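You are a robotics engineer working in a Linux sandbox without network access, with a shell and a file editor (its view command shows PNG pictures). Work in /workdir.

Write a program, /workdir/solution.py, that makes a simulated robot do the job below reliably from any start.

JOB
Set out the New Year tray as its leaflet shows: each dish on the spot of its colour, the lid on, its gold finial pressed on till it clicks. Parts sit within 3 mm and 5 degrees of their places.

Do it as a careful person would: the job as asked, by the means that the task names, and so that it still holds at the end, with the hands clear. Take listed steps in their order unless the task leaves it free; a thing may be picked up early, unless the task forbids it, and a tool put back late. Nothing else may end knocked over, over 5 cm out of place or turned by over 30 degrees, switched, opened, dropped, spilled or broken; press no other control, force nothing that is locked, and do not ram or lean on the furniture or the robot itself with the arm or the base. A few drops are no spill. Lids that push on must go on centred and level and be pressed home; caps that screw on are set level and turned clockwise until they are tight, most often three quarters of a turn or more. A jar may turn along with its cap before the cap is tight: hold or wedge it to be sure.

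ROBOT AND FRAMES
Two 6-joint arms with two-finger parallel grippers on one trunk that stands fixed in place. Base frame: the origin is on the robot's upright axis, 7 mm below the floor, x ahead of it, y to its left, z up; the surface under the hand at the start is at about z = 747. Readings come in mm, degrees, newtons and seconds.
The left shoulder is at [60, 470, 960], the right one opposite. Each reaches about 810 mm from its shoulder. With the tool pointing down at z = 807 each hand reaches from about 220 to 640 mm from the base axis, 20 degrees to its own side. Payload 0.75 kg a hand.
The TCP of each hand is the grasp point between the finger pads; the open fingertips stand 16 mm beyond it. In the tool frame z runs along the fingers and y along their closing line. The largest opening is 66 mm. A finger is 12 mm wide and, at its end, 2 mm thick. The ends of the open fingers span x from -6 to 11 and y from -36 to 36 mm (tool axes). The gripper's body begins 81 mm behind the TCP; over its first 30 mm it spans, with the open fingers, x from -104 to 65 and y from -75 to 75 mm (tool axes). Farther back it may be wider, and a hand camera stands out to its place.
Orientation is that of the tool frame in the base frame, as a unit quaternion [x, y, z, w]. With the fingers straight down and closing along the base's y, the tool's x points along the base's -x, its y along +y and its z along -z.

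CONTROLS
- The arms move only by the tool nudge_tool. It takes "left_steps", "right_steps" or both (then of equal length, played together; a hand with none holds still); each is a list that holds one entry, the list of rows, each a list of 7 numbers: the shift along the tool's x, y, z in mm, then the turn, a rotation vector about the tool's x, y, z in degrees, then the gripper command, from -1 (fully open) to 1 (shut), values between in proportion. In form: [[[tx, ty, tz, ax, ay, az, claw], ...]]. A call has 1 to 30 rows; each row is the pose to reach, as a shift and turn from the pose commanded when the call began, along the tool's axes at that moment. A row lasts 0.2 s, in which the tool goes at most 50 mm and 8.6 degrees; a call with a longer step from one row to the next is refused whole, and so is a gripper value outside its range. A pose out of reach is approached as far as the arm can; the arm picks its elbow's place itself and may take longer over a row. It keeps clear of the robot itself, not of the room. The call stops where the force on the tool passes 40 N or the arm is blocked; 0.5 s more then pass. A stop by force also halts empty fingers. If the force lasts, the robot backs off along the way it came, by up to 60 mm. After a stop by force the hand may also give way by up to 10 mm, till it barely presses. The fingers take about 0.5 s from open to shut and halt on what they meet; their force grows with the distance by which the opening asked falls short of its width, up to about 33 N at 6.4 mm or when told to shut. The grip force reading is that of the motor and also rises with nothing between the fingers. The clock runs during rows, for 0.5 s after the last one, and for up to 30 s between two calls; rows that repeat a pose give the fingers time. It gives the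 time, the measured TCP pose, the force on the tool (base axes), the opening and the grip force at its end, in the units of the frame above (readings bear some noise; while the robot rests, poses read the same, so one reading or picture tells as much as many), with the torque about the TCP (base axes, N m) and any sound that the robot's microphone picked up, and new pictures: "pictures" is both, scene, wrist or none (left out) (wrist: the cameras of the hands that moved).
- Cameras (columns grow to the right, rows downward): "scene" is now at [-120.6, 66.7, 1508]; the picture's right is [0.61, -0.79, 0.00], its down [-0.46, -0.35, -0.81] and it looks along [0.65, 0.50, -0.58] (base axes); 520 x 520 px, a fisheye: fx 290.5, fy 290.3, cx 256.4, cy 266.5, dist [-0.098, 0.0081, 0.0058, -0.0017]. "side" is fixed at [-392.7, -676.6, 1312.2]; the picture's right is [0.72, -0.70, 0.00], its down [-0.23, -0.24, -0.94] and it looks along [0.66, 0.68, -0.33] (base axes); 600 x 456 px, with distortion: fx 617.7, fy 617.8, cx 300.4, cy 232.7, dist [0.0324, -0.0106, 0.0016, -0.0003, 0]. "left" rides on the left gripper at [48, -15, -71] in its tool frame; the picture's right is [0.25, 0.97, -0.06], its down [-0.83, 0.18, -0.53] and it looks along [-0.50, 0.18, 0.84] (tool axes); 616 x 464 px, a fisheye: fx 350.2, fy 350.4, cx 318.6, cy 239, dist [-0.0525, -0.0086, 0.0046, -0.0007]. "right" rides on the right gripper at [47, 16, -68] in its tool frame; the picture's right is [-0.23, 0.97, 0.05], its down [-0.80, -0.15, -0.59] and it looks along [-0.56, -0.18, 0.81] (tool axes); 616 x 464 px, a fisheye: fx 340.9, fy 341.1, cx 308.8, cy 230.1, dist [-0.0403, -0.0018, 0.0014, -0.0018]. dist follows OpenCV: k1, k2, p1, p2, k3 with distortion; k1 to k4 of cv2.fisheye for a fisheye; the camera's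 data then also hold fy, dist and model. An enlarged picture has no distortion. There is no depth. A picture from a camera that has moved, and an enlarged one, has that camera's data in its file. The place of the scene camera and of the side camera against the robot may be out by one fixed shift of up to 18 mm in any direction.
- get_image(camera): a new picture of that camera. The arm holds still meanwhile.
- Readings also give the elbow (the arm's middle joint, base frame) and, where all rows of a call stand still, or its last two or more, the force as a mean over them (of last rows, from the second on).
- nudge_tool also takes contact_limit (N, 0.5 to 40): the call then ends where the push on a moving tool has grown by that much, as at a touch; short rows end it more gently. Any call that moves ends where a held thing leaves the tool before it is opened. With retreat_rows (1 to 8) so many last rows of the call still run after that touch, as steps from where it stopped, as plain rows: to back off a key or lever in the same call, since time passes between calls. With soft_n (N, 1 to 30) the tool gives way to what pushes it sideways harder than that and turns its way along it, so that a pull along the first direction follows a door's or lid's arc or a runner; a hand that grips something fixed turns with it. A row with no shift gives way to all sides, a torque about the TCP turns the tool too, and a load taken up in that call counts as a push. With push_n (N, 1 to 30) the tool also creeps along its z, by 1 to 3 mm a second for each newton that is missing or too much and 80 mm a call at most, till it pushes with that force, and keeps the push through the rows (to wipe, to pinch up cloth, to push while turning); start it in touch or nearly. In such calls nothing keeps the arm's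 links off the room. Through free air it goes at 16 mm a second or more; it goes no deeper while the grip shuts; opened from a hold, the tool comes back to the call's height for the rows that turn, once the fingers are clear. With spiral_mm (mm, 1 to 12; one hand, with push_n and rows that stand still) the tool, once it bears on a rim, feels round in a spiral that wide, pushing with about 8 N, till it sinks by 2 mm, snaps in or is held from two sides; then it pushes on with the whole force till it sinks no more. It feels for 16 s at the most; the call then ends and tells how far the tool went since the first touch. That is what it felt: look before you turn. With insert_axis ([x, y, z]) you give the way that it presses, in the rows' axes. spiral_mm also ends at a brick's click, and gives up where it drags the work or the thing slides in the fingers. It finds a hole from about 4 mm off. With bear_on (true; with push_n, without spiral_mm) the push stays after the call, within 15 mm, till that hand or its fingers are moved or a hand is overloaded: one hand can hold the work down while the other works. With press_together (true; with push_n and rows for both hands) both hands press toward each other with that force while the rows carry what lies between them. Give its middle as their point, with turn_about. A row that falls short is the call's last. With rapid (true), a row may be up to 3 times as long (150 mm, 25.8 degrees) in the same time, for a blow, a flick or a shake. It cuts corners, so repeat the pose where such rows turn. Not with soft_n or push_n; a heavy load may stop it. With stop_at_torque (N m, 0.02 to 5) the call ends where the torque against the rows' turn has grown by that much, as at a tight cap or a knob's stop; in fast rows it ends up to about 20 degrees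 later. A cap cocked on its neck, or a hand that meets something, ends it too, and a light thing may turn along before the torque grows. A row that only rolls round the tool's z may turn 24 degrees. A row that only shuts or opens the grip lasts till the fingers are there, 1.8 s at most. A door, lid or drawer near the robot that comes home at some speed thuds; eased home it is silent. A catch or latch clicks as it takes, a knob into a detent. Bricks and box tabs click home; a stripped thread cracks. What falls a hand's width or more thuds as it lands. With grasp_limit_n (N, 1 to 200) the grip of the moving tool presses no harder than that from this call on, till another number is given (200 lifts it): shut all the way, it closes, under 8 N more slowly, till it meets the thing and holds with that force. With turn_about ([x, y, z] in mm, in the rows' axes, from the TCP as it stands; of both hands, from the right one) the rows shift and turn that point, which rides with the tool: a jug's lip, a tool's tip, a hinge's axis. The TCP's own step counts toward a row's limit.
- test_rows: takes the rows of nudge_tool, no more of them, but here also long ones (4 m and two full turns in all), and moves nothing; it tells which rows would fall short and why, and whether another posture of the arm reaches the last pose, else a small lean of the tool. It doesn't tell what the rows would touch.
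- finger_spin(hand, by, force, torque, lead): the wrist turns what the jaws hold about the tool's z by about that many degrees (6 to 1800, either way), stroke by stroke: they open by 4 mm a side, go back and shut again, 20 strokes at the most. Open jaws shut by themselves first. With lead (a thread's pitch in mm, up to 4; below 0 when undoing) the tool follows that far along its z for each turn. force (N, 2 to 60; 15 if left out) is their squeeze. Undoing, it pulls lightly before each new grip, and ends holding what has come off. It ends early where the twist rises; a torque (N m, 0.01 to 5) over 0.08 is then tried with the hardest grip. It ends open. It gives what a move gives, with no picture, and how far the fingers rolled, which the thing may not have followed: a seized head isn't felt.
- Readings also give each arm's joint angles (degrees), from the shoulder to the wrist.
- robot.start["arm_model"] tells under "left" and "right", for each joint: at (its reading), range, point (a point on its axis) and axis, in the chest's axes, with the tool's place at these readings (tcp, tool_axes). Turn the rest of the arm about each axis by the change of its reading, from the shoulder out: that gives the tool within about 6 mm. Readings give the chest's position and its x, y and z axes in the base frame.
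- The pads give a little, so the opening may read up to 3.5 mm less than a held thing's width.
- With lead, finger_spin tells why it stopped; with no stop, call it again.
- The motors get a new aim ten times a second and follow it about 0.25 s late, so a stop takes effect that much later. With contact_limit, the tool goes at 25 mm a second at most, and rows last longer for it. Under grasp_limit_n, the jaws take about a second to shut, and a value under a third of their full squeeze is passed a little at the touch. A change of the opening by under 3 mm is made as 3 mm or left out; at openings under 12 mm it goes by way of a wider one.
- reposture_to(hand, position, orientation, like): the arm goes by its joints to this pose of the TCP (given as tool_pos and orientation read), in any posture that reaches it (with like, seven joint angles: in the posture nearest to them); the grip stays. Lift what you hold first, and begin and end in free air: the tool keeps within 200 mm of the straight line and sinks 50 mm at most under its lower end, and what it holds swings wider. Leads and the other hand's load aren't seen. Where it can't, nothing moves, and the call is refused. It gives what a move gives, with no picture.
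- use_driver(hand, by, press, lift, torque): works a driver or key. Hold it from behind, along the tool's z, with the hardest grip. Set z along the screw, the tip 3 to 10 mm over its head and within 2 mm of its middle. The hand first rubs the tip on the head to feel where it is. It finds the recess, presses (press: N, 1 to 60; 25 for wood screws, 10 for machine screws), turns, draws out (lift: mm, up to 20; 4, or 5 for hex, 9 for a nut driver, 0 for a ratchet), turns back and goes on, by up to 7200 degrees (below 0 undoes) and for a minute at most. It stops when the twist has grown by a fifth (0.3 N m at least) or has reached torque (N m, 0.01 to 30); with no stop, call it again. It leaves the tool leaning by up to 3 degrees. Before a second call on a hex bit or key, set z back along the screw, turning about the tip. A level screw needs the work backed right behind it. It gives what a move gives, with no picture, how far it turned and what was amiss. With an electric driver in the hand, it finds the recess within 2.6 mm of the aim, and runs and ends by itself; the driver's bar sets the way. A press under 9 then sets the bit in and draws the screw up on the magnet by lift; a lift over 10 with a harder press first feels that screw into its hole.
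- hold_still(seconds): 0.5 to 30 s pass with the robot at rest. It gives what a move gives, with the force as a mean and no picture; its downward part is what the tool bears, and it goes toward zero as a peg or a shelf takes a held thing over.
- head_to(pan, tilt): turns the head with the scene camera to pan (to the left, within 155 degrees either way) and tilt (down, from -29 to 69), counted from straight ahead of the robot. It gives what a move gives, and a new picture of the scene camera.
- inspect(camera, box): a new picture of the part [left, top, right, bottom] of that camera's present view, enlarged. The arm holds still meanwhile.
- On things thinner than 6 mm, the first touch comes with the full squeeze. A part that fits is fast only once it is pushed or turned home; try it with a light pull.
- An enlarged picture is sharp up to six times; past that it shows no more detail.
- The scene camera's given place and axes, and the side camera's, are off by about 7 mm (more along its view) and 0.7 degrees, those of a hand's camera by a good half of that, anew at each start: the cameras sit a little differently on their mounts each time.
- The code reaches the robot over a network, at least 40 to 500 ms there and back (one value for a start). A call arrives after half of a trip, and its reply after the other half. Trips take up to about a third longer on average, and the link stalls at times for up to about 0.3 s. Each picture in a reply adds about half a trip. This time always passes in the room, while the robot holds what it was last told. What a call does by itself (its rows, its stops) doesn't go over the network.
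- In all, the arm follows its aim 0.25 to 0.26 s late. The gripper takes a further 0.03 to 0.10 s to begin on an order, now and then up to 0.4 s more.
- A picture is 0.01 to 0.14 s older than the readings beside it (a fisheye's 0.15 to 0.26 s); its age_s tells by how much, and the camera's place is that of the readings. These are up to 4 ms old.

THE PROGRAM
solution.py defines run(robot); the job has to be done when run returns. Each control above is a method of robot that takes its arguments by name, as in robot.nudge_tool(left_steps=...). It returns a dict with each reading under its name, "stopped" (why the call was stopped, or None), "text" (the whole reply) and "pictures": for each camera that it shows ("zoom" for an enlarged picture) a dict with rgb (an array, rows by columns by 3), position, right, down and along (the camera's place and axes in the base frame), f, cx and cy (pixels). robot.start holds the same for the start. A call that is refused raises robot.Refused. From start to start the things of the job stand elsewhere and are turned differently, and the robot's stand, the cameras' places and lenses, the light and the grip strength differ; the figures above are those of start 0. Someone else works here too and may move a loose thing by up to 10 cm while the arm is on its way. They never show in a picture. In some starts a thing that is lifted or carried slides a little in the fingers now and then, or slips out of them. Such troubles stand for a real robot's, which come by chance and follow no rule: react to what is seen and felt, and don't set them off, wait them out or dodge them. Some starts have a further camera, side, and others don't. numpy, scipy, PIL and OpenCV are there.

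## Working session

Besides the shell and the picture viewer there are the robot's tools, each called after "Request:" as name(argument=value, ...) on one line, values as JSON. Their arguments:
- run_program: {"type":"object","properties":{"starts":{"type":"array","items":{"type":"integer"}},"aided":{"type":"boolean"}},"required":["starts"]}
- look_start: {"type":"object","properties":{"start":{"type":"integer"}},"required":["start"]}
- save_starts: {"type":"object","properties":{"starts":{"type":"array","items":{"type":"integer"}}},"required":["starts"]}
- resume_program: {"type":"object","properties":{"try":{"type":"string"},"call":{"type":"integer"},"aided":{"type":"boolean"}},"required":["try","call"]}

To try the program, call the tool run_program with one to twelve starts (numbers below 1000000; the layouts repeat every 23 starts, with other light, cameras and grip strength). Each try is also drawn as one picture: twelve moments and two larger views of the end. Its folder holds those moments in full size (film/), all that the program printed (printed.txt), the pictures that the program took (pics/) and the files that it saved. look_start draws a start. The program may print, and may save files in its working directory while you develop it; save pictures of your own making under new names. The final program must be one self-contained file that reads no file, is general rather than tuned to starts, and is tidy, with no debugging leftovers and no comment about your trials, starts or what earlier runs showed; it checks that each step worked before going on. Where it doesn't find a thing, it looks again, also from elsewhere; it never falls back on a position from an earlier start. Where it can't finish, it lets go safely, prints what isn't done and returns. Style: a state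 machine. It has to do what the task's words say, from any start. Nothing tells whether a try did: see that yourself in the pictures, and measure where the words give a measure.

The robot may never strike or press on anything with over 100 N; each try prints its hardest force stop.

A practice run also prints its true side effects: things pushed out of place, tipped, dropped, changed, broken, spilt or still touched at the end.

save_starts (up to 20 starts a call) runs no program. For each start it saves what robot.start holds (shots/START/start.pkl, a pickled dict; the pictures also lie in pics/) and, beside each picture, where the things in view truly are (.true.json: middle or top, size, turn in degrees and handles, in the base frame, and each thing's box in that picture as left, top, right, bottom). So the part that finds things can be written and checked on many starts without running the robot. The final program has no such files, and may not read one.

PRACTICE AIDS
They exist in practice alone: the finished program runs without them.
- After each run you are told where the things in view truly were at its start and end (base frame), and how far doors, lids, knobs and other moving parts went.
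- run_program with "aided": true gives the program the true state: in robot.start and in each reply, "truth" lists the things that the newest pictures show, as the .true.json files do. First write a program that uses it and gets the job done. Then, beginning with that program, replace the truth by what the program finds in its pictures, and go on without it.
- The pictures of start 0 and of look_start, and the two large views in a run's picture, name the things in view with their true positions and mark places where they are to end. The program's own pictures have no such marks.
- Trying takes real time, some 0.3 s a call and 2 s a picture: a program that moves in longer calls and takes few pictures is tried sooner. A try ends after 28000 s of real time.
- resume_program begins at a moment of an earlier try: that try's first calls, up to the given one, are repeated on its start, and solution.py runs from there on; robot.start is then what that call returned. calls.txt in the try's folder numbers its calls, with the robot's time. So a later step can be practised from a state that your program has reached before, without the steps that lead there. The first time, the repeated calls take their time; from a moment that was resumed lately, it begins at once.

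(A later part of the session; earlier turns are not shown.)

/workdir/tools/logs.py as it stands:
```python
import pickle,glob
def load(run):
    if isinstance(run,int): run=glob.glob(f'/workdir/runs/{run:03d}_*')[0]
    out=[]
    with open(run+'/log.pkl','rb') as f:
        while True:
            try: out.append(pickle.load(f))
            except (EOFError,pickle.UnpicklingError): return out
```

```bash
cd /workdir && cat src/d_arm.py src/e_table.py src/z_rec.py
```

```text
# ---------------------------------------------------------------- arms

FULL_OPENING = 66.0
ROW_TURN = 7.0


class Linkage:
    """Kinematics of an arm. Joints: azimuth, shoulder, elbow bend, roll, wrist bend, spin."""

    AXES = (2, 1, 1, 2, 1, 2)

    def __init__(self, model, chest):
        real = [k for k, (low, high) in enumerate(model["range"]) if high > low]
        points = moved(chest, np.array(model["point"])[real])
        axes = np.array(model["axis"])[real] @ chest[:3, :3].T
        rotation = Rotation.from_matrix(np.transpose(model["tool_axes"])).as_matrix()
        tool = chest @ pose(model["tcp"], rotation)
        self.shoulder = points[1]
        self.upper = norm(points[2] - points[1])
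        self.fore = norm(points[4] - points[2])
        self.hand = norm(tool[:3, 3] - points[4])
        self.first = self.joints(tool)
        self.real = real
        self.sign = np.sign((self.jacobian(self.first)[3:].T * axes).sum(1))
        self.zero = self.first - self.sign * np.array(model["at"])[real]
        ends = self.zero[:, None] + self.sign[:, None] * np.array(model["range"])[real]
        self.low, self.high = ends.min(1), ends.max(1)
        self.low[[2, 4]] = 8.0, 12.0

    def frames(self, joints):
        frame, result = pose(self.shoulder), []
        for axis, angle, link in zip(self.AXES, joints, (0, self.upper, self.fore, 0, 0, self.hand)):
            result.append(frame)
            rotation = turn(np.eye(3)[axis] * angle)
            frame = frame @ pose(link * rotation[:, 2], rotation)
        return result + [frame]

    def tool(self, joints):
        return self.frames(joints)[-1]

    def jacobian(self, joints):
        """Shift and turn of the tool for one degree of each joint."""
        *frames, tool = self.frames(joints)
        axes = np.array([frame[:3, axis] for frame, axis in zip(frames, self.AXES)])
        levers = tool[:3, 3] - np.array([frame[:3, 3] for frame in frames])
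        return np.r_[np.radians(np.cross(axes, levers)).T, axes.T]

    def joints(self, tool):
        """Elbow-up posture for a tool pose; the arm is stretched where it is too far."""
        x, y, z = tool[:3, 3] - self.hand * tool[:3, 2] - self.shoulder
        cosine = (x * x + y * y + z * z - self.upper ** 2 - self.fore ** 2) / (2 * self.upper * self.fore)
        elbow = np.arccos(np.clip(cosine, -1, 1))
        shoulder = np.arctan2(np.hypot(x, y), z) - np.arctan2(
            self.fore * np.sin(elbow), self.upper + self.fore * np.cos(elbow))
        arm = np.degrees([np.arctan2(y, x), shoulder, elbow])
        w = (turn([0, 0, arm[0]]) @ turn([0, arm[1] + arm[2], 0])).T @ tool[:3, :3]
        wrist = np.arctan2(w[1, 2], w[0, 2]), np.arccos(np.clip(w[2, 2], -1, 1)), np.arctan2(w[2, 1], -w[2, 0])
        return np.r_[arm, np.degrees(wrist)]

    def margin(self, joints):
        """Degrees left to the nearest joint limit."""
        return min(np.min(joints - self.low), np.min(self.high - joints))

    def loads(self, joints):
        """Rough gravity torque on each joint, with 1 for the shoulder of a stretched arm."""
        *frames, tool = self.frames(joints)
        shoulder, elbow, wrist = (frames[k][:3, 3] for k in (1, 2, 4))
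        weights = ((1, 0.35, (shoulder + elbow) / 2), (2, 0.35, (elbow + wrist) / 2),
                   (5, 0.3, 0.6 * wrist + 0.4 * tool[:3, 3]))
        torques = np.zeros(6)
        for last, weight, place in weights:
            for k in range(1, last + 1):
                lever, axis = place - frames[k][:3, 3], frames[k][:3, self.AXES[k]]
                torques[k] += weight * (lever[0] * axis[1] - lever[1] * axis[0])
        return torques / 400


class Deviation:
    """Learns how far the tool truly lies from its reading, as a Gaussian process over postures."""

    WANDER = spread(1.0, 1.0, 0.35, 0.35)
    PLAY = spread(0.5, 0.4, 0.15, 0.2)
    REACH = np.array([25, 25, 40, 25, 30, 90.0])

    def __init__(self, linkage):
        self.linkage = linkage
        self.sightings = []
        self.recent = np.zeros(6)

    def causes(self, joints):
        """Effect on the tool of joint offsets, sag and a misplaced base, one column for each."""
        jacobian = self.linkage.jacobian(joints)
        lever = self.linkage.tool(joints)[:3, 3] - self.linkage.shoulder
        base_turn = np.r_[np.radians(np.cross(np.eye(3), lever)).T, np.eye(3)]
        return np.c_[jacobian * [1.0, 1.0, 1.5, 2.5, 2.5, 2.5],
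                     jacobian * self.linkage.loads(joints) * [0, 1.0, 2.0, 10, 10, 0],
                     np.eye(6)[:, :3] * 6.0, base_turn * 0.4]

    def kernel(self, these, those):
        gaps = (np.array([s[0] for s in these])[:, None] - np.array([s[0] for s in those])) / self.REACH
        near = np.exp(-0.5 * (gaps ** 2).sum(2))
        return np.vstack([s[1] for s in these]) @ np.vstack([s[1] for s in those]).T + np.kron(near, self.WANDER)

    def covariance(self, sightings):
        result = self.kernel(sightings, sightings)
        for k, sighting in enumerate(sightings):
            result[6 * k:6 * k + 6, 6 * k:6 * k + 6] += self.PLAY + sighting[3]
        return result

    def learn(self, joints, error, doubt):
        self.sightings = self.sightings[-79:] + [(joints, self.causes(joints), error, doubt)]
        self.precision = inv(self.covariance(self.sightings))
        self.weights = self.precision @ np.concatenate([s[2] for s in self.sightings])
        self.recent = np.zeros(6)
        self.recent = error - self.at(joints)

    def at(self, joints):
        if not self.sightings:
            return np.zeros(6)
        fading = np.exp(-0.5 * norm((joints - self.sightings[-1][0]) / self.REACH) ** 2)
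        return self.kernel([(joints, self.causes(joints))], self.sightings) @ self.weights + fading * self.recent

    def doubt(self, joints):
        unseen = spread(5, 5, 3, 3)
        if not self.sightings:
            return unseen
        here = [(joints, self.causes(joints))]
        link = self.kernel(here, self.sightings)
        return inv(inv(self.kernel(here, here) - link @ self.precision @ link.T + self.PLAY) + inv(unseen))


class Arm:
    """One arm: keeps track of its commanded pose and makes up for the friction of its joints."""

    def __init__(self, robot, side):
        start = robot.start
        self.robot, self.side = robot, side
        chest = pose(start["chest position"], np.transpose(start["chest axes"]))
        self.linkage = Linkage(start["arm_model"][side], chest)
        self.deviation = Deviation(self.linkage)
        self.note(start)
        self.command = self.reading
        self.command_known = False
        self.opening = FULL_OPENING
        self.lags = np.zeros((2, 6))
        self.lag_counts = np.zeros((2, 6))

    def note(self, reply):
        """Take in the readings of a reply, blending the rounded pose and joint angles."""
        linkage = self.linkage
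        rotation = Rotation.from_quat(reply[self.side + "_orientation"]).as_matrix()
        read = pose(reply[self.side + "_tool_pos"], rotation)
        self.reading, self.joints = read, linkage.joints(read)
        self.gap = reply[self.side + "_finger_gap"]
        self.force = np.array(reply.get(self.side + "_mean force", reply[self.side + "_force"]))
        self.reply = reply

    @property
    def tool(self):
        """Where the tool truly is, as far as that is known."""
        return nudged(self.reading, self.deviation.at(self.joints))

    def posture(self, tool):
        """The joint readings at which the tool truly has this pose."""
        joints = self.linkage.joints(tool)
        for _ in range(3):
            joints = self.linkage.joints(nudged(tool, -self.deviation.at(joints)))
        return joints

    def play(self, commands, **options):
        """Send commanded poses as rows. Tells whether they all ran."""
        claw = 1 - 2 * self.opening / FULL_OPENING
        while commands:
            rows = []
            for command in commands[:30]:
                step = inv(self.command) @ command
                rows.append([*map(float, step[:3, 3]), *map(float, turn_vector(step)), float(claw)])
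                if norm(rows[-1][3:6]) > 165:
                    break
            self.note(self.robot.nudge_tool(**{self.side + "_steps": [rows]}, **options))
            self.command, commands = commands[len(rows) - 1], commands[len(rows):]
            if self.reply["stopped"] or "out of reach" in self.reply["text"]:
                self.lose_command()
                return False
        return True

    def lose_command(self):
        self.command = self.linkage.tool(self.joints + self.lags.mean(0) * self.lag_scale(self.joints))
        self.command_known = False

    def regain_command(self):
        """Give the arm, in free air, a commanded pose that is known again."""
        if self.command_known:
            return
        target = self.linkage.tool(np.clip(self.joints, self.linkage.low + 2, self.linkage.high - 2))
        self.note(self.robot.reposture_to(
            hand=self.side, position=target[:3, 3].tolist(),
            orientation=Rotation.from_matrix(target[:3, :3]).as_quat().tolist(),
            like=list(self.reply[self.side + "_joint angles"])))
        self.command, self.command_known = target, not self.reply["stopped"]

    def lag_scale(self, joints):
        scale = np.ones(6)
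        scale[1] = 0.25 + self.linkage.loads(joints)[1]
        return scale

    def follow(self, path, free=True, least=0.05, **options):
        """Move through postures, one for each row, leading each joint by what it will trail."""
        linkage = self.linkage
        lag = (linkage.joints(self.command) - self.joints) / self.lag_scale(self.joints)
        anchor, run, commands = self.joints.copy(), np.zeros(6), []
        for joints in path:
            step = joints - anchor
            moving = abs(step) > least
            run = np.where(moving, np.where(step * run > 0, run + step, step), run)
            anchor = np.where(moving, joints, anchor)
            lag = np.where(moving, np.where(step > 0, self.lags[1], self.lags[0]), lag)
            aim = np.clip(joints + lag * self.lag_scale(joints), linkage.low + 0.5, linkage.high - 0.5)
            last = commands[-1] if commands else self.command
            change = difference(linkage.tool(aim), last)
            parts = int(max(norm(change[:3]) / 48, norm(change[3:]) / 8.3)) + 1
            commands += [nudged(last, change * (k + 1) / parts) for k in range(parts)]
        if not self.play(commands + commands[-1:], **options):
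            return False
        if free and self.command_known:
            seen = (linkage.joints(self.command) - self.joints) / self.lag_scale(self.joints)
            for k in np.flatnonzero(abs(run) > 0.6):
                way = int(run[k] > 0)
                self.lag_counts[way, k] += 1
                self.lags[way, k] += (seen[k] - self.lags[way, k]) / min(self.lag_counts[way, k], 4)
        return True

    def swing(self, joints, stride=40.0):
        """Postures on the straight way through joint space."""
        shares = np.linspace(0, 1, 9)[:, None]
        tools = [self.linkage.tool(q) for q in self.joints + shares * (joints - self.joints)]
        steps = np.array([difference(b, a) for a, b in zip(tools, tools[1:])])
        rows = 8 * max(norm(steps[:, :3], axis=1).max() / stride, norm(steps[:, 3:], axis=1).max() / ROW_TURN)
        return [self.joints + share * (joints - self.joints) for share in eased(rows)]

    def line(self, tool, stride):
        """Postures on the straight line to a true tool pose."""
        start = self.tool
        change = difference(tool, start)
        rows = max(norm(change[:3]) / stride, norm(change[3:]) / ROW_TURN)
        return [self.posture(nudged(start, share * change)) for share in eased(rows)]

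    def set_opening(self, opening, **options):
        self.opening = opening
        self.play([self.command] * 3, **options)


def eased(rows):
    """Shares of a way for so many rows at full speed, with a gentle start and end."""
    if rows <= 1:
        return np.ones(1)
    speeds = np.r_[0.35, 0.7, np.ones(max(int(np.ceil(rows - 2.1)), 0)), 0.7, 0.35]
    return np.cumsum(speeds) / speeds.sum()


# ---------------------------------------------------------------- the things on the table

WORK_ZONE = (200, 800), (-300, 810)
TABLE_HEIGHT = 752.0
COLOURS = {"green": (0.24, 0.50, 0.26), "white": (0.34, 0.33, 0.33),
           "blue": (0.18, 0.29, 0.53), "yellow": (0.52, 0.39, 0.09)}
WANTED = Counter({("lid", ""): 1, ("cup", ""): 1, **{("dish", colour): 2 for colour in COLOURS}, ("finial", ""): 1})


def colour_misfits(samples):
    """How far the samples' middle colour lies from each of the named colours."""
    colour = np.median(samples, 0)
    return norm(colour / (colour.sum() + 1e-6) - np.array(list(COLOURS.values())), axis=1)


def shared_out(misfits, times):
    """Names for patches of colour, each name used so many times."""
    return [list(COLOURS)[k // times] for k in linear_sum_assignment(np.repeat(misfits, times, 1))[1]]


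def colour_of(view, part):
    """The colour of a dish's rim. Other parts need no colour to tell them apart."""
    rim = part.outer(loop_edges(inset(DISH_CORNERS, WALL / 2) + DISH_HEIGHT * UP)[:, :3])
    if part.kind != "dish" or not view.shows(rim).any():
        return ""
    misfits = colour_misfits(view.colours(rim[view.shows(rim)]))
    return list(COLOURS)[misfits.argmin()] if misfits.min() < 0.22 else "other"


def disc(radius):
    points = grid(*[np.linspace(-radius, radius, 11)] * 2)
    return points[norm(points, axis=1) <= radius]


def zone_places(height, spacing):
    return grid(*[np.arange(low, high, spacing) for low, high in WORK_ZONE], [height])


def find_tray(view):
    """The empty tray, its scale chosen so that it stands at about the height of the table."""
    eye, found = view.camera[:3, 3], []
    for scale in (0.9, 0.95, 1.0, 1.05, 1.1):
        tray = Part("tray", np.eye(4), scale, doubt=spread(0.7, 0, 0, 0.4))
        for frame in view.search(tray, zone_places(TABLE_HEIGHT, 6), 1):
            ray = np.r_[unit(frame[:3, 3] - eye), 0, 0, 0]
            found.append((view.fit([tray.at(frame)], spread(3, 3, 1, 3) + 30 ** 2 * np.outer(ray, ray)), tray))
    fit, tray = max(found, key=lambda pair: pair[0].match)
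    if fit.match < 0.55:
        return None
    ratio = (TABLE_HEIGHT - eye[2]) / (fit.frame[2, 3] - eye[2])
    return replace(tray, frame=pose(eye + ratio * (fit.frame[:3, 3] - eye), fit.frame[:3, :3]), scale=ratio * tray.scale)


class Table:
    """The tray, the leaflet and the loose parts, as they were last seen."""

    def __init__(self, view, tray):
        self.tray, self.scale, self.parts, self.supported = tray, tray.scale, [], []
        patch = np.pad(disc(0.6 * SPOT_RADIUS), ((0, 0), (0, 1))) + TRAY_FLOOR * UP
        self.spots = shared_out([colour_misfits(view.colours(tray.outer(patch + SPOT_CIRCLE * bearing(45 * k))))
                                 for k in range(8)], 2)
        self.leaflet = self.order = None

    @property
    def level(self):
        return self.tray.frame[2, 3]

    def read_leaflet(self, view):
        """Find the leaflet behind the tray, and read the order of the dishes from its steps 3 to 6."""
        leaflet = Part("leaflet", np.eye(4), 1.0)
        places = self.tray.frame[:3, 3] + grid(np.arange(110, 330, 6), np.arange(-200, 200, 6), [-5])
        fits = [view.fit([leaflet.at(frame)], spread(10, 6, 1.5, 2)) for frame in view.search(leaflet, places, 4)]
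        fit = max(fits, key=lambda fit: fit.match, default=None)
        if fit is None or fit.match < 0.5:
            return False
        self.leaflet, misfits = leaflet.at(fit.frame), []
        patch = np.pad(disc(8), ((0, 0), (1, 0)))
        paper = np.median(view.colours(moved(fit.frame @ PAGE, patch + [0, -100, PAGE_ROWS[0] + 15])), 0)
        for step in range(2, 6):
            icon = patch + [0, PAGE_COLUMNS[step % 5 + 1] + 14, PAGE_ROWS[step // 5] - 13]
            misfits.append(colour_misfits(view.colours(moved(fit.frame @ PAGE, icon)) / paper))
        dishes = [("dish", colour) for colour in shared_out(np.square(misfits), 1)]
        self.order = [("cup", ""), *dishes, ("lid", ""), ("finial", "")]
        return True

    def having(self, kind, colour=""):
        return [part for part in self.parts if (part.kind, part.colour) == (kind, colour)]

    def besides(self, *parts):
        return [other for other in (self.tray, *self.parts) if other not in parts]

    def missing(self):
        return WANTED - Counter((part.kind, part.colour) for part in self.parts)

    def places(self, part):
        """The poses in which a part would be in its place."""
        floor = raised(self.tray.frame, TRAY_FLOOR * self.scale)
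        if part.kind == "dish":
            return [floor @ upright(SLOT_CIRCLE * self.scale * bearing(45 * k), 45 * k)
                    for k, colour in enumerate(self.spots) if colour == part.colour]
        if part.kind == "finial":
            return [raised(lid.frame, FLANGE_TOP * self.scale) for lid in self.having("lid") if self.in_place(lid)]
        return [floor]

    def sits_at(self, part, place):
        offset = inv(place) @ part.frame
        return (norm(offset[:2, 3]) < 4 and abs(offset[2, 3]) < 2.5 and tilt_of(offset) < 4
                and (part.kind != "dish" or abs(yaw_of(offset)) < 6))

    def in_place(self, part):
        return any(self.sits_at(part, place) for place in self.places(part))

    def tray_group(self, *without):
        return [self.tray] + [part for part in self.parts if part not in without and self.in_place(part)]

    def open_steps(self):
        return [step for step in self.order if sum(map(self.in_place, self.having(*step))) < WANTED[step]]

    def shift(self, group, frame):
        """Give the first part of a group a new pose; the rest ride along."""
        change = frame @ inv(group[0].frame)
        for part in group:
            part.frame = change @ part.frame

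    def footing(self, part):
        """The part's pose if it stood flat on what is under its middle."""
        height = self.level
        if apart(part.frame, self.tray.frame) < (6 if part.kind == "lid" else 95 * self.scale):
            height += TRAY_FLOOR * self.scale
        for lid in self.having("lid"):
            if part.kind != "lid" and apart(part.frame, lid.frame) < lid.radius and part.frame[2, 3] > lid.frame[2, 3] + 25:
                height = lid.frame[2, 3] + self.scale * (FLANGE_TOP if apart(part.frame, lid.frame) < 18 else LID_TOP)
        return upright([*part.frame[:2, 3], height], yaw_of(part.frame))

    def measure(self, view, part, doubt, tries=120, flat=0.93):
        """Fit a part near its pose; it counts as standing flat unless a free pose fits clearly better."""
        others = self.besides(part)
        free = view.fit([part], doubt, others, tries)
        start, eye = part.at(free.frame), view.camera[:3, 3]
        standing = self.footing(start)
        ray = start.outer(part.shape.height * UP) - eye
        standing[:2, 3] += ray[:2] / min(ray[2], -20) * np.clip(standing[2, 3] - free.frame[2, 3], -15, 15)
        fit = view.fit([part.at(self.footing(part.at(standing)))], spread(2, 0.5, 0.4, 2), others, 20)
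        footing = self.footing(part.at(fit.frame))
        level = abs(fit.frame[2, 3] - footing[2, 3]) + part.radius * np.radians(tilt_of(fit.frame)) < 3.5
        if level and fit.match > flat * free.match:
            return fit, replace(part, frame=footing, doubt=spread(2, 0.3, 0, 1.5))
        return free, replace(part, frame=free.frame, doubt=spread(2, 2, 1.5, 1.5) + 9 * inv(free.information + 9 * inv(doubt)))

    def confirm(self, view):
        """Follow the tray and the known parts; forget those that are no longer where they were."""
        group = self.tray_group()
        for doubt, tries in ((spread(3, 1, 0.3, 2), 120), (spread(40, 1, 0.3, 6), 3000)):
            fit = view.fit(group, doubt, self.besides(*group), tries)
            if fit.match > 0.5:
                break
        else:
            return False
        self.shift(group, upright([*fit.frame[:2, 3], self.level], yaw_of(fit.frame)))
        view.camera = self.tray.frame @ inv(fit.frame) @ view.camera
        covered = any(part.kind == "lid" for part in group)
        for part in list(self.parts):
            if covered and part in group and part.kind in ("cup", "dish"):
                continue
            fit, seen = self.measure(view, part, part.doubt + spread(2, 0, 0, 2), 40)
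            if fit.match > 0.5 and colour_of(view, seen) == part.colour:
                part.frame, part.doubt = seen.frame, seen.doubt
            else:
                self.parts.remove(part)
        return True

    def discover(self, view):
        """Look for the missing parts: first for upright ones, then for tilted ones."""
        view.edges
        for part in (self.leaflet, *self.besides()):
            view.strike(part)
        for doubt, tries in ((spread(3, 1, 1, 4), 30), (spread(7, 8, 12, 15), 700)):
            for kind in ("lid", "cup", "dish", "finial"):
                count = sum(number for (wanted, _), number in self.missing().items() if wanted == kind)
                if count:
                    self.discover_kind(view, Part(kind, np.eye(4), self.scale), count, doubt, tries)

    def discover_kind(self, view, model, count, doubt, tries):
        frames = view.search(model, zone_places(self.level, 5), 2 * count + 3)
        found = [self.measure(view, model.at(frame), doubt, tries) for frame in frames]
        for fit, part in sorted(found, key=lambda pair: -pair[0].match):
            outline = view.outline([part])
            part.colour = colour_of(view, part)
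            fresh = view.shows(moved(part.frame, outline[:, :3])).mean() > 0.5
            if fit.match > 0.62 and fresh and self.missing()[part.kind, part.colour]:
                self.parts.append(part)
                view.strike(part)
                if tilt_of(part.frame) < 1 and abs(part.frame[2, 3] - self.level) < 1:
                    self.supported.append(part.frame[:2, 3])

    def free_spots(self, part, gone=()):
        """Free places on the board: between those where parts were seen to stand on it."""
        known = np.r_[self.supported, self.tray.outer(circle(TRAY_RADIUS))[:, :2]]
        sides = ConvexHull(known).equations
        spots = zone_places(self.level, 8)
        spots = spots[(spots[:, :2] @ sides[:, :2].T + sides[:, 2]).max(1) < -20]
        room = np.min([other.clearance(spots) for other in self.besides(part, *gone)], 0) - part.radius
        return spots[room > 6], room[room > 6]




# ======== dev recorder
import pickle as _pk, os as _os
np.set_printoptions(precision=2, suppress=True, linewidth=200)
class _Rec:
    def __init__(s, robot):
        s._r = robot; s.start = robot.start; s.Refused = robot.Refused; s.n = 0; s.truth = robot.start.get('truth')
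        s._f = open('log.pkl', 'wb'); s._put(('start', {}, robot.start))
    def _put(s, item): _pk.dump(item, s._f); s._f.flush()
    def mark(s, tag, **kw): s._put(('mark', dict(tag=tag, **kw), None))
    def __getattr__(s, name):
        fn = getattr(s._r, name)
        def call(**kw):
            s.n += 1
            try: r = fn(**kw)
            except s.Refused as e:
                s._put((name, kw, str(e))); print('REFUSED', name, e); raise
            s._put((name, kw, r))
            if r.get('truth'): s.truth = r['truth']
            for line in r['text'].split('\n'):
                if name not in ('inspect', 'get_image') and not line.startswith(('time_s', 'left_', 'right_', 'chest', 'head pan', 'left joints', 'right joints')): print('   [%d %s] %s' % (s.n, name, line[:260]))
            return r
        return call
_run = run
def run(robot):
    global REC
    REC = _Rec(robot); _run(REC)
```

```bash
cd /workdir && cat tools/dev.py exp/collect2.py; cat /tmp/t3.py; cat /tmp/t1.py
```

```text
"""dev: loads the sources into this namespace + drawing helpers"""
import sys,glob,time,pickle; sys.path[:0]=['/workdir/tools']
from logs import load; from mont import mont; from truth import things
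for _f in sorted(glob.glob('/workdir/src/[a-y]_*.py')): exec(compile(open(_f).read(),_f,'exec'))
np.set_printoptions(precision=2,suppress=True,linewidth=200)
KIND={'candy cup':('cup',''),'green pea dish':('dish','yellow'),'peanut roll dish':('dish','green'),'roast peanut dish':('dish','white'),'sesame ball dish':('dish','blue'),'window lid':('lid',''),'lid finial':('finial',''),'new year tray':('tray','')}
def true_scale(s): return [t for t in things(s) if t['name']=='new year tray'][0]['size'][0]/216
def true_parts(T,S):
    return [Part(KIND[t['name']][0],upright(np.array(t['centre'])-UP*S*SHAPES[KIND[t['name']][0]].height/2,t['yaw']),S,KIND[t['name']][1]) for t in T if t['name'] in KIND]
def draw(v,groups=(),others=(),k=1,edges=False):
    im=np.clip(v.rgb[...,::-1],0,255).astype(np.uint8);im[v.open==0]=im[v.open==0]//2+np.uint8([60,0,60])
    im=cv2.resize(im,None,fx=k,fy=k,interpolation=cv2.INTER_CUBIC)
    if edges:
        P=v.edges[0].T[np.unique(v.edges[1])]
        for u in (P+.5)*k: cv2.circle(im,(int(u[0]),int(u[1])),0,(255,255,0),-1)
    for g in groups:
        o=v.outline(g,[p for p in others if p not in g])
        if not len(o): continue
        c,s=v.credits((inv(v.camera)@g[0].frame)[None],o,1.)
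        for u,cc,ss in zip((v.pixels(moved(g[0].frame,o[:,:3]))+.5)*k,c[0],s[0]):
            if ss: cv2.circle(im,(int(u[0]),int(u[1])),1,(0,255,0) if cc>.5 else (255,0,255),-1)
    return im
def tagged(L,tag): return [(L[i][1],list(L[i+1][2]['pictures'].values())[0]) for i in range(len(L)) if L[i][0]=='mark' and L[i][1]['tag']==tag]
def true_view(run):
    s=int(run.split('start')[1]);L=load(run);P=[p for _,p in tagged(L,'tile')];v=joined(P,camera_of(P[0]));tray=find_tray(v)
    TS=true_scale(s);TP=true_parts(things(s),TS);tr=[p for p in TP if p.kind=='tray'][0]
    rel=inv(tray.frame)@v.camera;rel[:3,3]*=TS/tray.scale;k=round((yaw_of(tray.frame)-yaw_of(tr.frame))/45);tray=replace(tray,frame=tr.frame@upright([0,0,0],45*k),scale=TS);v.camera=tray.frame@rel
    return s,L,v,tray,TP,k
DOWN=np.diag([-1.,1,-1])
def tile(robot,sc,low,high,tag):
    u=pixels_of(sc,moved(inv(camera_of(sc)),grid(*zip(low,high))));robot.mark(tag)
    robot.inspect(camera='scene',box=[*map(int,u.min(0)),*map(int,u.max(0))])
def run(robot):
    L,R=Arm(robot,'left'),Arm(robot,'right')
    for a in(L,R):
        a.regain_command(); a.park=np.array([0,0,70,0,110.,0]); a.follow(a.swing(a.park))
    r=robot.head_to(pan=10,tilt=50);sc=r['pictures']['scene'];th=r['truth']
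    for x0,x1,ys in((200,520,(-300,70,440,810)),(480,800,(-300,70,440,810))):
        for y0,y1 in zip(ys,ys[1:]): tile(robot,sc,(x0,y0-15,765),(x1,y1+15,765),'tile')
    g=lambda n:np.array([t for t in th if t['name']==n][0]['centre'])
    c=g('new year tray');z=c[2]=c[2]-11
    tile(robot,sc,c+[180,-300,0],c+[380,300,270],'leaflet')
    d=c-L.linkage.shoulder;d[2]=0;far=norm(d);d=unit(d);az=heading(d);e=np.cross(UP,d)
    def look(a,T,tag):
        q=a.posture(T)
        if a.linkage.margin(q)<3: return
        a.follow(a.swing(q));robot.mark(tag,reading=a.reading,joints=a.joints,gap=a.gap);robot.get_image(camera=a.side)
    for back,side,h,yaw in((max(90,far-470),0,220,0),(max(10,far-560),0,100,0),(70,70,150,-60),(70,-70,150,60)):
        look(L,pose(c-back*d+side*e+h*UP,turn(UP*(az+yaw))@DOWN),'tray')
    L.opening=44
    for n,h in(('window lid',105),('lid finial',95)): look(L,pose([*g(n)[:2],z+h],DOWN),n)
    L.follow(L.line(raised(L.tool,50),30))
    ds=[t for t in th if 'dish' in t['name'] or 'cup' in t['name']]
    for a in(L,R):
        a.opening=20
        for k,t in enumerate(sorted(ds,key=lambda t:abs(norm(np.array(t['centre'])[:2]-a.linkage.shoulder[:2])-480)-60*('cup' in t['name']))[:3]):
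            look(a,pose([*t['centre'][:2],z+(130,85,85)[k]],turn(UP*(k-1)*70)@DOWN),'dish')
        a.follow(a.line(raised(a.tool,50),30));a.follow(a.swing(a.park))
exec(open('/workdir/tools/dev.py').read())
_m=Table.measure;LOG=[]
def m(self,*a,**k): r=_m(self,*a,**k);LOG.append(r);return r
Table.measure=m
for run in sorted(glob.glob('runs/012_*')):
    s=int(run.split('start')[1]);L=load(run);t=time.time();P=[p for _,p in tagged(L,'tile')];v=joined(P,camera_of(P[0]));tray=find_tray(v);LOG.clear()
    TS=true_scale(s);TP=true_parts(things(s),TS);tr=[p for p in TP if p.kind=='tray'][0]
    rel=inv(tray.frame)@v.camera;rel[:3,3]*=TS/tray.scale;k=round((yaw_of(tray.frame)-yaw_of(tr.frame))/45);tray=replace(tray,frame=tr.frame@upright([0,0,0],45*k),scale=TS);v.camera=tray.frame@rel
    T=Table(v,tray);ok=T.spots==[list(COLOURS)[(i+k)%4] for i in range(8)]
    lv=joined([tagged(L,'leaflet')[0][1]],v.camera);T.read_leaflet(lv);T.discover(v)
    print(s,ok,''.join(c[:1] for _,c in T.order),(T.leaflet.frame[:3,3]-tray.frame[:3,3]).round(),turn_vector(T.leaflet.frame).round(),'%.2f'%lv.fit([T.leaflet],spread(1,1,1,1)).match,dict(T.missing()),'%.1fs'%(time.time()-t));o=[];bad=[0]
    for f,p in LOG:
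        q=min([q for q in TP if q.kind==p.kind],key=lambda q:apart(q.frame,p.frame));d=norm(q.outer(17*UP)-p.outer(17*UP))
        if p in T.parts:o.append('%s %.2f/%.0f%s%s'%(str(p)[:1],f.match,d,'!' if q.colour!=p.colour else '',' T%.0f'%tilt_of(p.frame) if tilt_of(p.frame)>.1 else ''))
        elif d>12: bad.append(f.match)
    print('   ',*o,'| false %.2f'%max(bad))
    pickle.dump(T,open(f'/tmp/table{s}.pkl','wb'))
exec(open('/workdir/tools/dev.py').read())
def hv(p,cam): return View([p],cam,330.,(-1.25,-.85),(1.25,.8))
o=[];t=time.time()
for s in range(28):
    d=pickle.load(open(f'/workdir/shots/{s}/start.pkl','rb'))
    for h in('left','right'):
        p=d['pictures'][h];T=pose(d[h+'_tool_pos'],Rotation.from_quat(d[h+'_orientation']).as_matrix());m=inv(T)@camera_of(p)
        v=hv(p,m);A=leverage(m,np.eye(4));ax=np.kron(np.eye(2),m[:3,:3])
        f=v.fit([Part('fingers',np.eye(4),1,shape=finger_shape(66))],A@ax@spread(2.5,4.5,.25,.25)@ax.T@A.T,tries=200)
        x=difference(inv(m)@f.frame@m,np.eye(4));o.append([*x,f.match,f.points])
o=np.array(o);print(o[:2],o.mean(0),o.std(0),o.min(0),o.max(0),sep='\n');print((time.time()-t)/56)
```

View /workdir/start0/pics/000_scene.png

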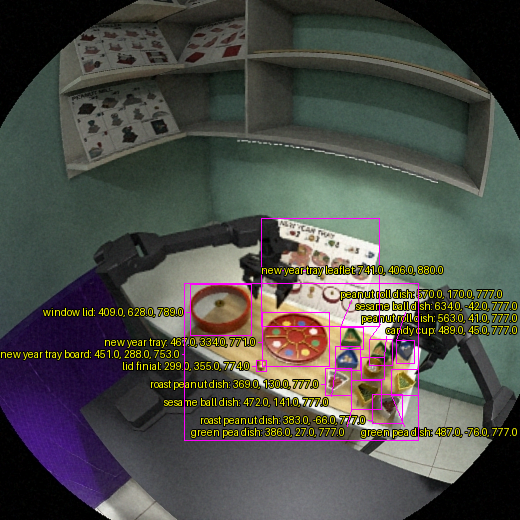

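```bash
cd /workdir && cat exp/phys.py tools/logs.py tools/truth.py tools/mont.py tools/jl.py; python -c "
import pickle
d=pickle.load(open('shots/0/start.pkl','rb'));print(d['text'][:1500]);print(d['arm_model']['left'])"; cat shots/0/pics/*scene*.true.json | head -c 2500
```

```text
DOWN=np.diag([-1.,1,-1]);S=226/216;Z=759
def zoom(robot,cam,P,half):
    p=PICS[cam];d=np.array(P)-p['position'];x,y,z=d@p['right'],d@p['down'],d@p['along'];r=np.hypot(x,y)
    if cam=='side': m=1/z
    else: t=np.arctan2(r,z);k=p['dist'];m=t*(1+k[0]*t**2+k[1]*t**4+k[2]*t**6+k[3]*t**8)/r
    u=np.array([p['cx']+p['f']*m*x,p['cy']+p['fy']*m*y]);robot.inspect(camera=cam,box=[*map(int,u-half),*map(int,u+half)])
def tr(robot,name,near):
    t=min([t for t in robot.truth if name in t['name']],key=lambda t:norm(np.array(t['centre'])[:2]-near[:2]));return t
def st(a,tag): print(tag,'read',a.tool[:3,3],'gap',a.gap,'grip',a.reply[a.side+'_gripper_force'],'F',a.force,'t',a.reply['time_s'])
def goto(a,T,stride=20,n=2):
    for k in range(n): a.follow(a.line(T,stride))
def carry(robot,a,name,P0,G,goal,opening,rel,lift=60,close=dict(),zc=17*S):
    T=P0@G;a.follow(a.swing(a.posture(raised(T,90))));a.set_opening(opening);goto(a,raised(T,20),n=3);robot.mark('hover');robot.get_image(camera=a.side)
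    goto(a,T,5,1);st(a,'down');print('want',T[:3,3]);a.set_opening(0,**close);a.set_opening(0);st(a,'shut');robot.mark('shut');robot.get_image(camera=a.side);print(tr(robot,name,P0[:3,3]))
    goto(a,raised(T,lift),10,1);st(a,'up');robot.mark('up');robot.get_image(camera=a.side);print(tr(robot,name,P0[:3,3]));zoom(robot,'side',a.tool[:3,3]-30*UP,50)
    T=goal@G;a.follow(a.swing(a.posture(raised(T,lift))));H=raised(T,22 if 'lid' not in name else 40)
    for k in range(3):
        goto(a,H,n=2);robot.mark('over');robot.get_image(camera=a.side);t=tr(robot,name,goal[:3,3]);print(t)
        e=np.r_[goal[:2,3]-t['centre'][:2],0,0,0,0];H=nudged(a.tool,e)
    H[2,3]=T[2,3];goto(a,H,3,1);st(a,'placed');print('want',T[:3,3],goal[:3,3],yaw_of(goal));robot.mark('placed');robot.get_image(camera=a.side);print(tr(robot,name,goal[:3,3]))
    if rel is None: return
    a.set_opening(rel);st(a,'open');goto(a,raised(H,50),8,1);robot.mark('left');robot.get_image(camera=a.side);print(tr(robot,name,goal[:3,3]))
def pinch(point,yaw,depth,top=34):
    return pose([point[0]*S,point[1]*S,top*S-depth],turn(UP*yaw)@DOWN)@pose([-4,0,-16])
def run(robot):
    global PICS
    L,R=Arm(robot,'left'),Arm(robot,'right');PICS=dict(robot.start['pictures'])
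    L.deviation.at=lambda q:np.array([0,1,2,-3.3,.5,.7])
    for a in(L,R):
        a.regain_command(); a.park=np.array([0,0,70,0,110.,0]); a.follow(a.swing(a.park))
    PICS['scene']=robot.head_to(pan=25,tilt=45)['pictures']['scene']
    W=upright([467,334,Z],-75);slot=lambda k:W@upright([0,0,8*S],45*k)@pose([66.35*S,0,0])
    carry(robot,L,'roast',upright([369,130,Z],4),pinch([0,23.6],22.5,9),slot(1),24,8)
    carry(robot,L,'sesame',upright([472,141,Z],-40),pinch([30.3,9],95.6,11),slot(2),24,8)
    carry(robot,L,'roll',upright([570,170,Z],-151),pinch([0,-23.6],180-22.5,7),slot(0),24,7)
    carry(robot,L,'window lid',upright([409,628,Z],0),pinch([0,0],0,10,57),upright([467,334,Z+8*S],0),30,30,lift=70)
    carry(robot,L,'finial',upright([299,355,Z],0),pinch([0,0],0,13,29),upright([467,334,Z+(8+57)*S],0),50,None,lift=100)
    a=L;print(a.play([a.command]*10,push_n=20,spiral_mm=4));st(a,'pressed');print(a.reply['text']);robot.mark('pressed');robot.get_image(camera='left');print([t for t in robot.truth if 'lid' in t['name']]);zoom(robot,'side',a.tool[:3,3]-30*UP,50)
    a.set_opening(50);goto(a,raised(a.tool,80),10,1);robot.get_image(camera='left');zoom(robot,'side',a.tool[:3,3]-100*UP,50)
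import pickle,glob
def load(run):
    if isinstance(run,int): run=glob.glob(f'/workdir/runs/{run:03d}_*')[0]
    out=[]
    with open(run+'/log.pkl','rb') as f:
        while True:
            try: out.append(pickle.load(f))
            except (EOFError,pickle.UnpicklingError): return out
import pickle, json, numpy as np, glob
def things(s):
    s=s%23
    T={}
    for f in glob.glob(f'/workdir/shots/{s}/pics/*.true.json'):
        for t in json.load(open(f))['things']:
            T[(t['name'],tuple(t['centre']))]=t
    return [T[k] for k in sorted(T)]
import sys, cv2, numpy as np
def mont(files,out,cols=3,w=None):
    ims=[cv2.imread(f) if isinstance(f,str) else f for f in files]
    if w: ims=[cv2.resize(i,(w,int(i.shape[0]*w/i.shape[1])),interpolation=cv2.INTER_AREA if w<i.shape[1] else cv2.INTER_CUBIC) for i in ims]
    H=max(i.shape[0] for i in ims);W=max(i.shape[1] for i in ims)
    n=len(ims);rows=(n+cols-1)//cols
    M=np.zeros((rows*H,min(cols,n)*W,3),np.uint8)
    for k,i in enumerate(ims):
        i=i.copy()
        if isinstance(files[k],str): cv2.putText(i,files[k].split('/')[-1][:-4],(3,12),0,0.45,(0,255,255),1)
        M[(k//cols)*H:(k//cols)*H+i.shape[0],(k%cols)*W:(k%cols)*W+i.shape[1]]=i
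    cv2.imwrite(out,M)
if __name__=='__main__':
    mont(sys.argv[4:],sys.argv[1],int(sys.argv[2]),int(sys.argv[3]) or None)
import sys; sys.path[:0]=['/workdir/tools']
from logs import *
exec(open('/workdir/src/a_base.py').read()+open('/workdir/src/d_arm.py').read())
np.set_printoptions(precision=2,suppress=True,linewidth=200,floatmode='fixed',sign=' ')
def moves(run,side):
    L=load(run)
    class R: start=L[0][2]
    a=Arm(R,side);cmd=a.command;q=a.joints;out=[];tag=None
    for n,kw,r in L[1:]:
        if n=='mark': tag=kw;continue
        if isinstance(r,str): continue
        if n=='reposture_to' and kw['hand']==side: cmd=pose(kw['position'],Rotation.from_quat(kw['orientation']).as_matrix());a.note(r);q=a.joints
        if n=='nudge_tool' and side+'_steps' in kw:
            rows=kw[side+'_steps'][0];C=[cmd]+[cmd@twist(np.array(x[:6])) for x in rows];Q=np.array([a.linkage.joints(c) for c in C]);cmd=C[-1];a.note(r)
            out.append(dict(Q=Q,q0=q,q=a.joints,r=r,tag=tag,qj=a.linkage.zero+a.linkage.sign*np.array(r[side+'_joint angles'])[a.linkage.real]));q=a.joints
    return a,out
if __name__=='__main__':
    a,M=moves(sys.argv[1],sys.argv[2])
    for m in M: print(len(m['Q'])-1,'dc',m['Q'][-1]-m['Q'][0],'dq',m['q']-m['q0'],'lag',m['Q'][-1]-m['q'])
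time_s: 0.0
left_tool_pos: [336.1, 366.3, 1028.1]
left_orientation: [0.001, 1.0, 0.002, -0.007]
left_force: [0.0, -0.6, -0.6]
left_moment: [0.01, -0.01, 0.02]
left_finger_gap: 66.0
left_gripper_force: 0.0
left_joint angles: [20.5, -11.2, 0.0, 108.5, 0.1, 83.6, 20.4]
left_elbow: [60.0, 470.0, 1266.1]
right_tool_pos: [351.8, -27.0, 1011.5]
right_orientation: [-0.003, 1.0, -0.007, -0.004]
right_force: [0.0, 1.2, 1.0]
right_moment: [0.06, -0.02, -0.05]
right_finger_gap: 66.0
right_gripper_force: 0.0
right_joint angles: [56.6, 40.6, 0.0, 37.4, 0.0, 103.0, 56.3]
right_elbow: [192.1, -268.9, 1148.7]
chest position: [-0.1, 0.1, 959.9]
chest axes: [[1.0, 0.0, 0.0], [0.0, 1.0, 0.0], [0.0, 0.0, 1.0]]
head pan, tilt: [37.6, 35.5]
{'at': [20.5, -11.18, 0.0, 108.46, 0.07, 83.61, 20.37], 'range': [[-175.0, 175.0], [-104.0, 70.0], [0.0, 0.0], [2.0, 178.0], [-175.0, 175.0], [-105.0, 126.0], [-175.0, 175.0]], 'point': [[60.0, 470.0, -48.0], [60.0, 470.0, 0.0], [60.0, 470.0, 0.0], [60.2, 469.9, 305.9], [246.1, 400.4, 280.5], [339.0, 365.7, 267.8], [337.4, 366.1, 163.1]], 'axis': [[0.0, 0.0, -1.0], [0.3502, 0.9367, 0.0], [0.0, 0.0, 0.0], [0.3502, 0.9367, 0.0], [-0.9291, 0.3474, 0.1267], [0.35, 0.9367, -0.0013], [0.0149, -0.0042, 0.9999]], 'slides': [False, False, False, False, False, False, False], 'tcp': [336.1, 366.5, 68.1], 'tool_axes': [[-0.9999, 0.0013, 0.0141], [0.0013, 1.0, 0.0042], [-0.0141, 0.0042, -0.9999]]}
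{"time_s": 0.0, "things": [{"name": "new year tray", "centre": [467.0, 334.0, 771.0], "size": [226.0, 226.0, 23.0], "yaw": -75.0, "tilt": 0, "foot_top_z": [759.0, 782.0], "box": [262, 312, 329, 366]}, {"name": "candy cup", "centre": [489.0, 45.0, 777.0], "size": [60.0, 60.0, 36.0], "yaw": -113.0, "tilt": 0, "foot_top_z": [759.0, 795.0], "box": [361, 357, 384, 379]}, {"name": "peanut roll dish", "centre": [563.0, 41.0, 777.0], "size": [67.0, 74.0, 36.0], "yaw": 85.0, "tilt": 0, "foot_top_z": [759.0, 795.0], "box": [369, 339, 392, 365]}, {"name": "roast peanut dish", "centre": [383.0, -66.0, 777.0], "size": [67.0, 74.0, 36.0], "yaw": 148.0, "tilt": 0, "foot_top_z": [759.0, 795.0], "box": [372, 394, 402, 423]}, {"name": "sesame ball dish", "centre": [634.0, -42.0, 777.0], "size": [67.0, 74.0, 36.0], "yaw": 157.0, "tilt": 0, "foot_top_z": [759.0, 795.0], "box": [396, 340, 414, 363]}, {"name": "green pea dish", "centre": [487.0, -76.0, 777.0], "size": [67.0, 74.0, 36.0], "yaw": -132.0, "tilt": 0, "foot_top_z": [759.0, 795.0], "box": [391, 369, 418, 395]}, {"name": "peanut roll dish", "centre": [570.0, 170.0, 777.0], "size": [67.0, 74.0, 36.0], "yaw": -151.0, "tilt": 0, "foot_top_z": [759.0, 795.0], "box": [340, 327, 363, 349]}, {"name": "roast peanut dish", "centre": [369.0, 130.0, 777.0], "size": [67.0, 74.0, 36.0], "yaw": 4.0, "tilt": 0, "foot_top_z": [759.0, 795.0], "box": [325, 368, 351, 395]}, {"name": "sesame ball dish", "centre": [472.0, 141.0, 777.0], "size": [67.0, 74.0, 36.0], "yaw": -40.0, "tilt": 0, "foot_top_z": [759.0, 795.0], "box": [335, 346, 360, 370]}, {"name": "green pea dish", "centre": [386.0, 27.0, 777.0], "size": [67.0, 74.0, 36.0], "yaw": -107.0, "tilt": 0, "foot_top_z": [759.0, 795.0], "box": [351, 380, 381, 409]}, {"name": "window lid", "centre": [409.0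, 628.0, 789.0], "size": [226.0, 226.0, 60.0], "yaw": 156.0, "tilt": 0, "foot_top_z": [759.0, 819.0], "box": [190, 284, 251, 335]}, {"name": "lid finial", "centre": [299.0, 355.0, 774.0], "size": [31.0, 31.0, 30.0], "yaw": 112.0, "tilt": 0, "foot_top_z": [759.0, 790.0], "box": [256, 360, 266, 371]}, {"name": "new year tray board", "centre": [451.0, 288.0, 753.0], "size": [760.0, 340.0, 12.0], "yaw": -84.0, "tilt": 0, "foot_top_z": [747.0, 759.0], "box": [184, 283, 418, 440]}, {"name": "new year tray leaflet", "centre": [741.0, 406.0, 880.0], "size": [420.0, 193.0, 265.0], "yaw": -81.0, "tilt": 0, "foot_top_z": [747.0, 1013.0], "box": [261, 218, 379, 326]}]}
```

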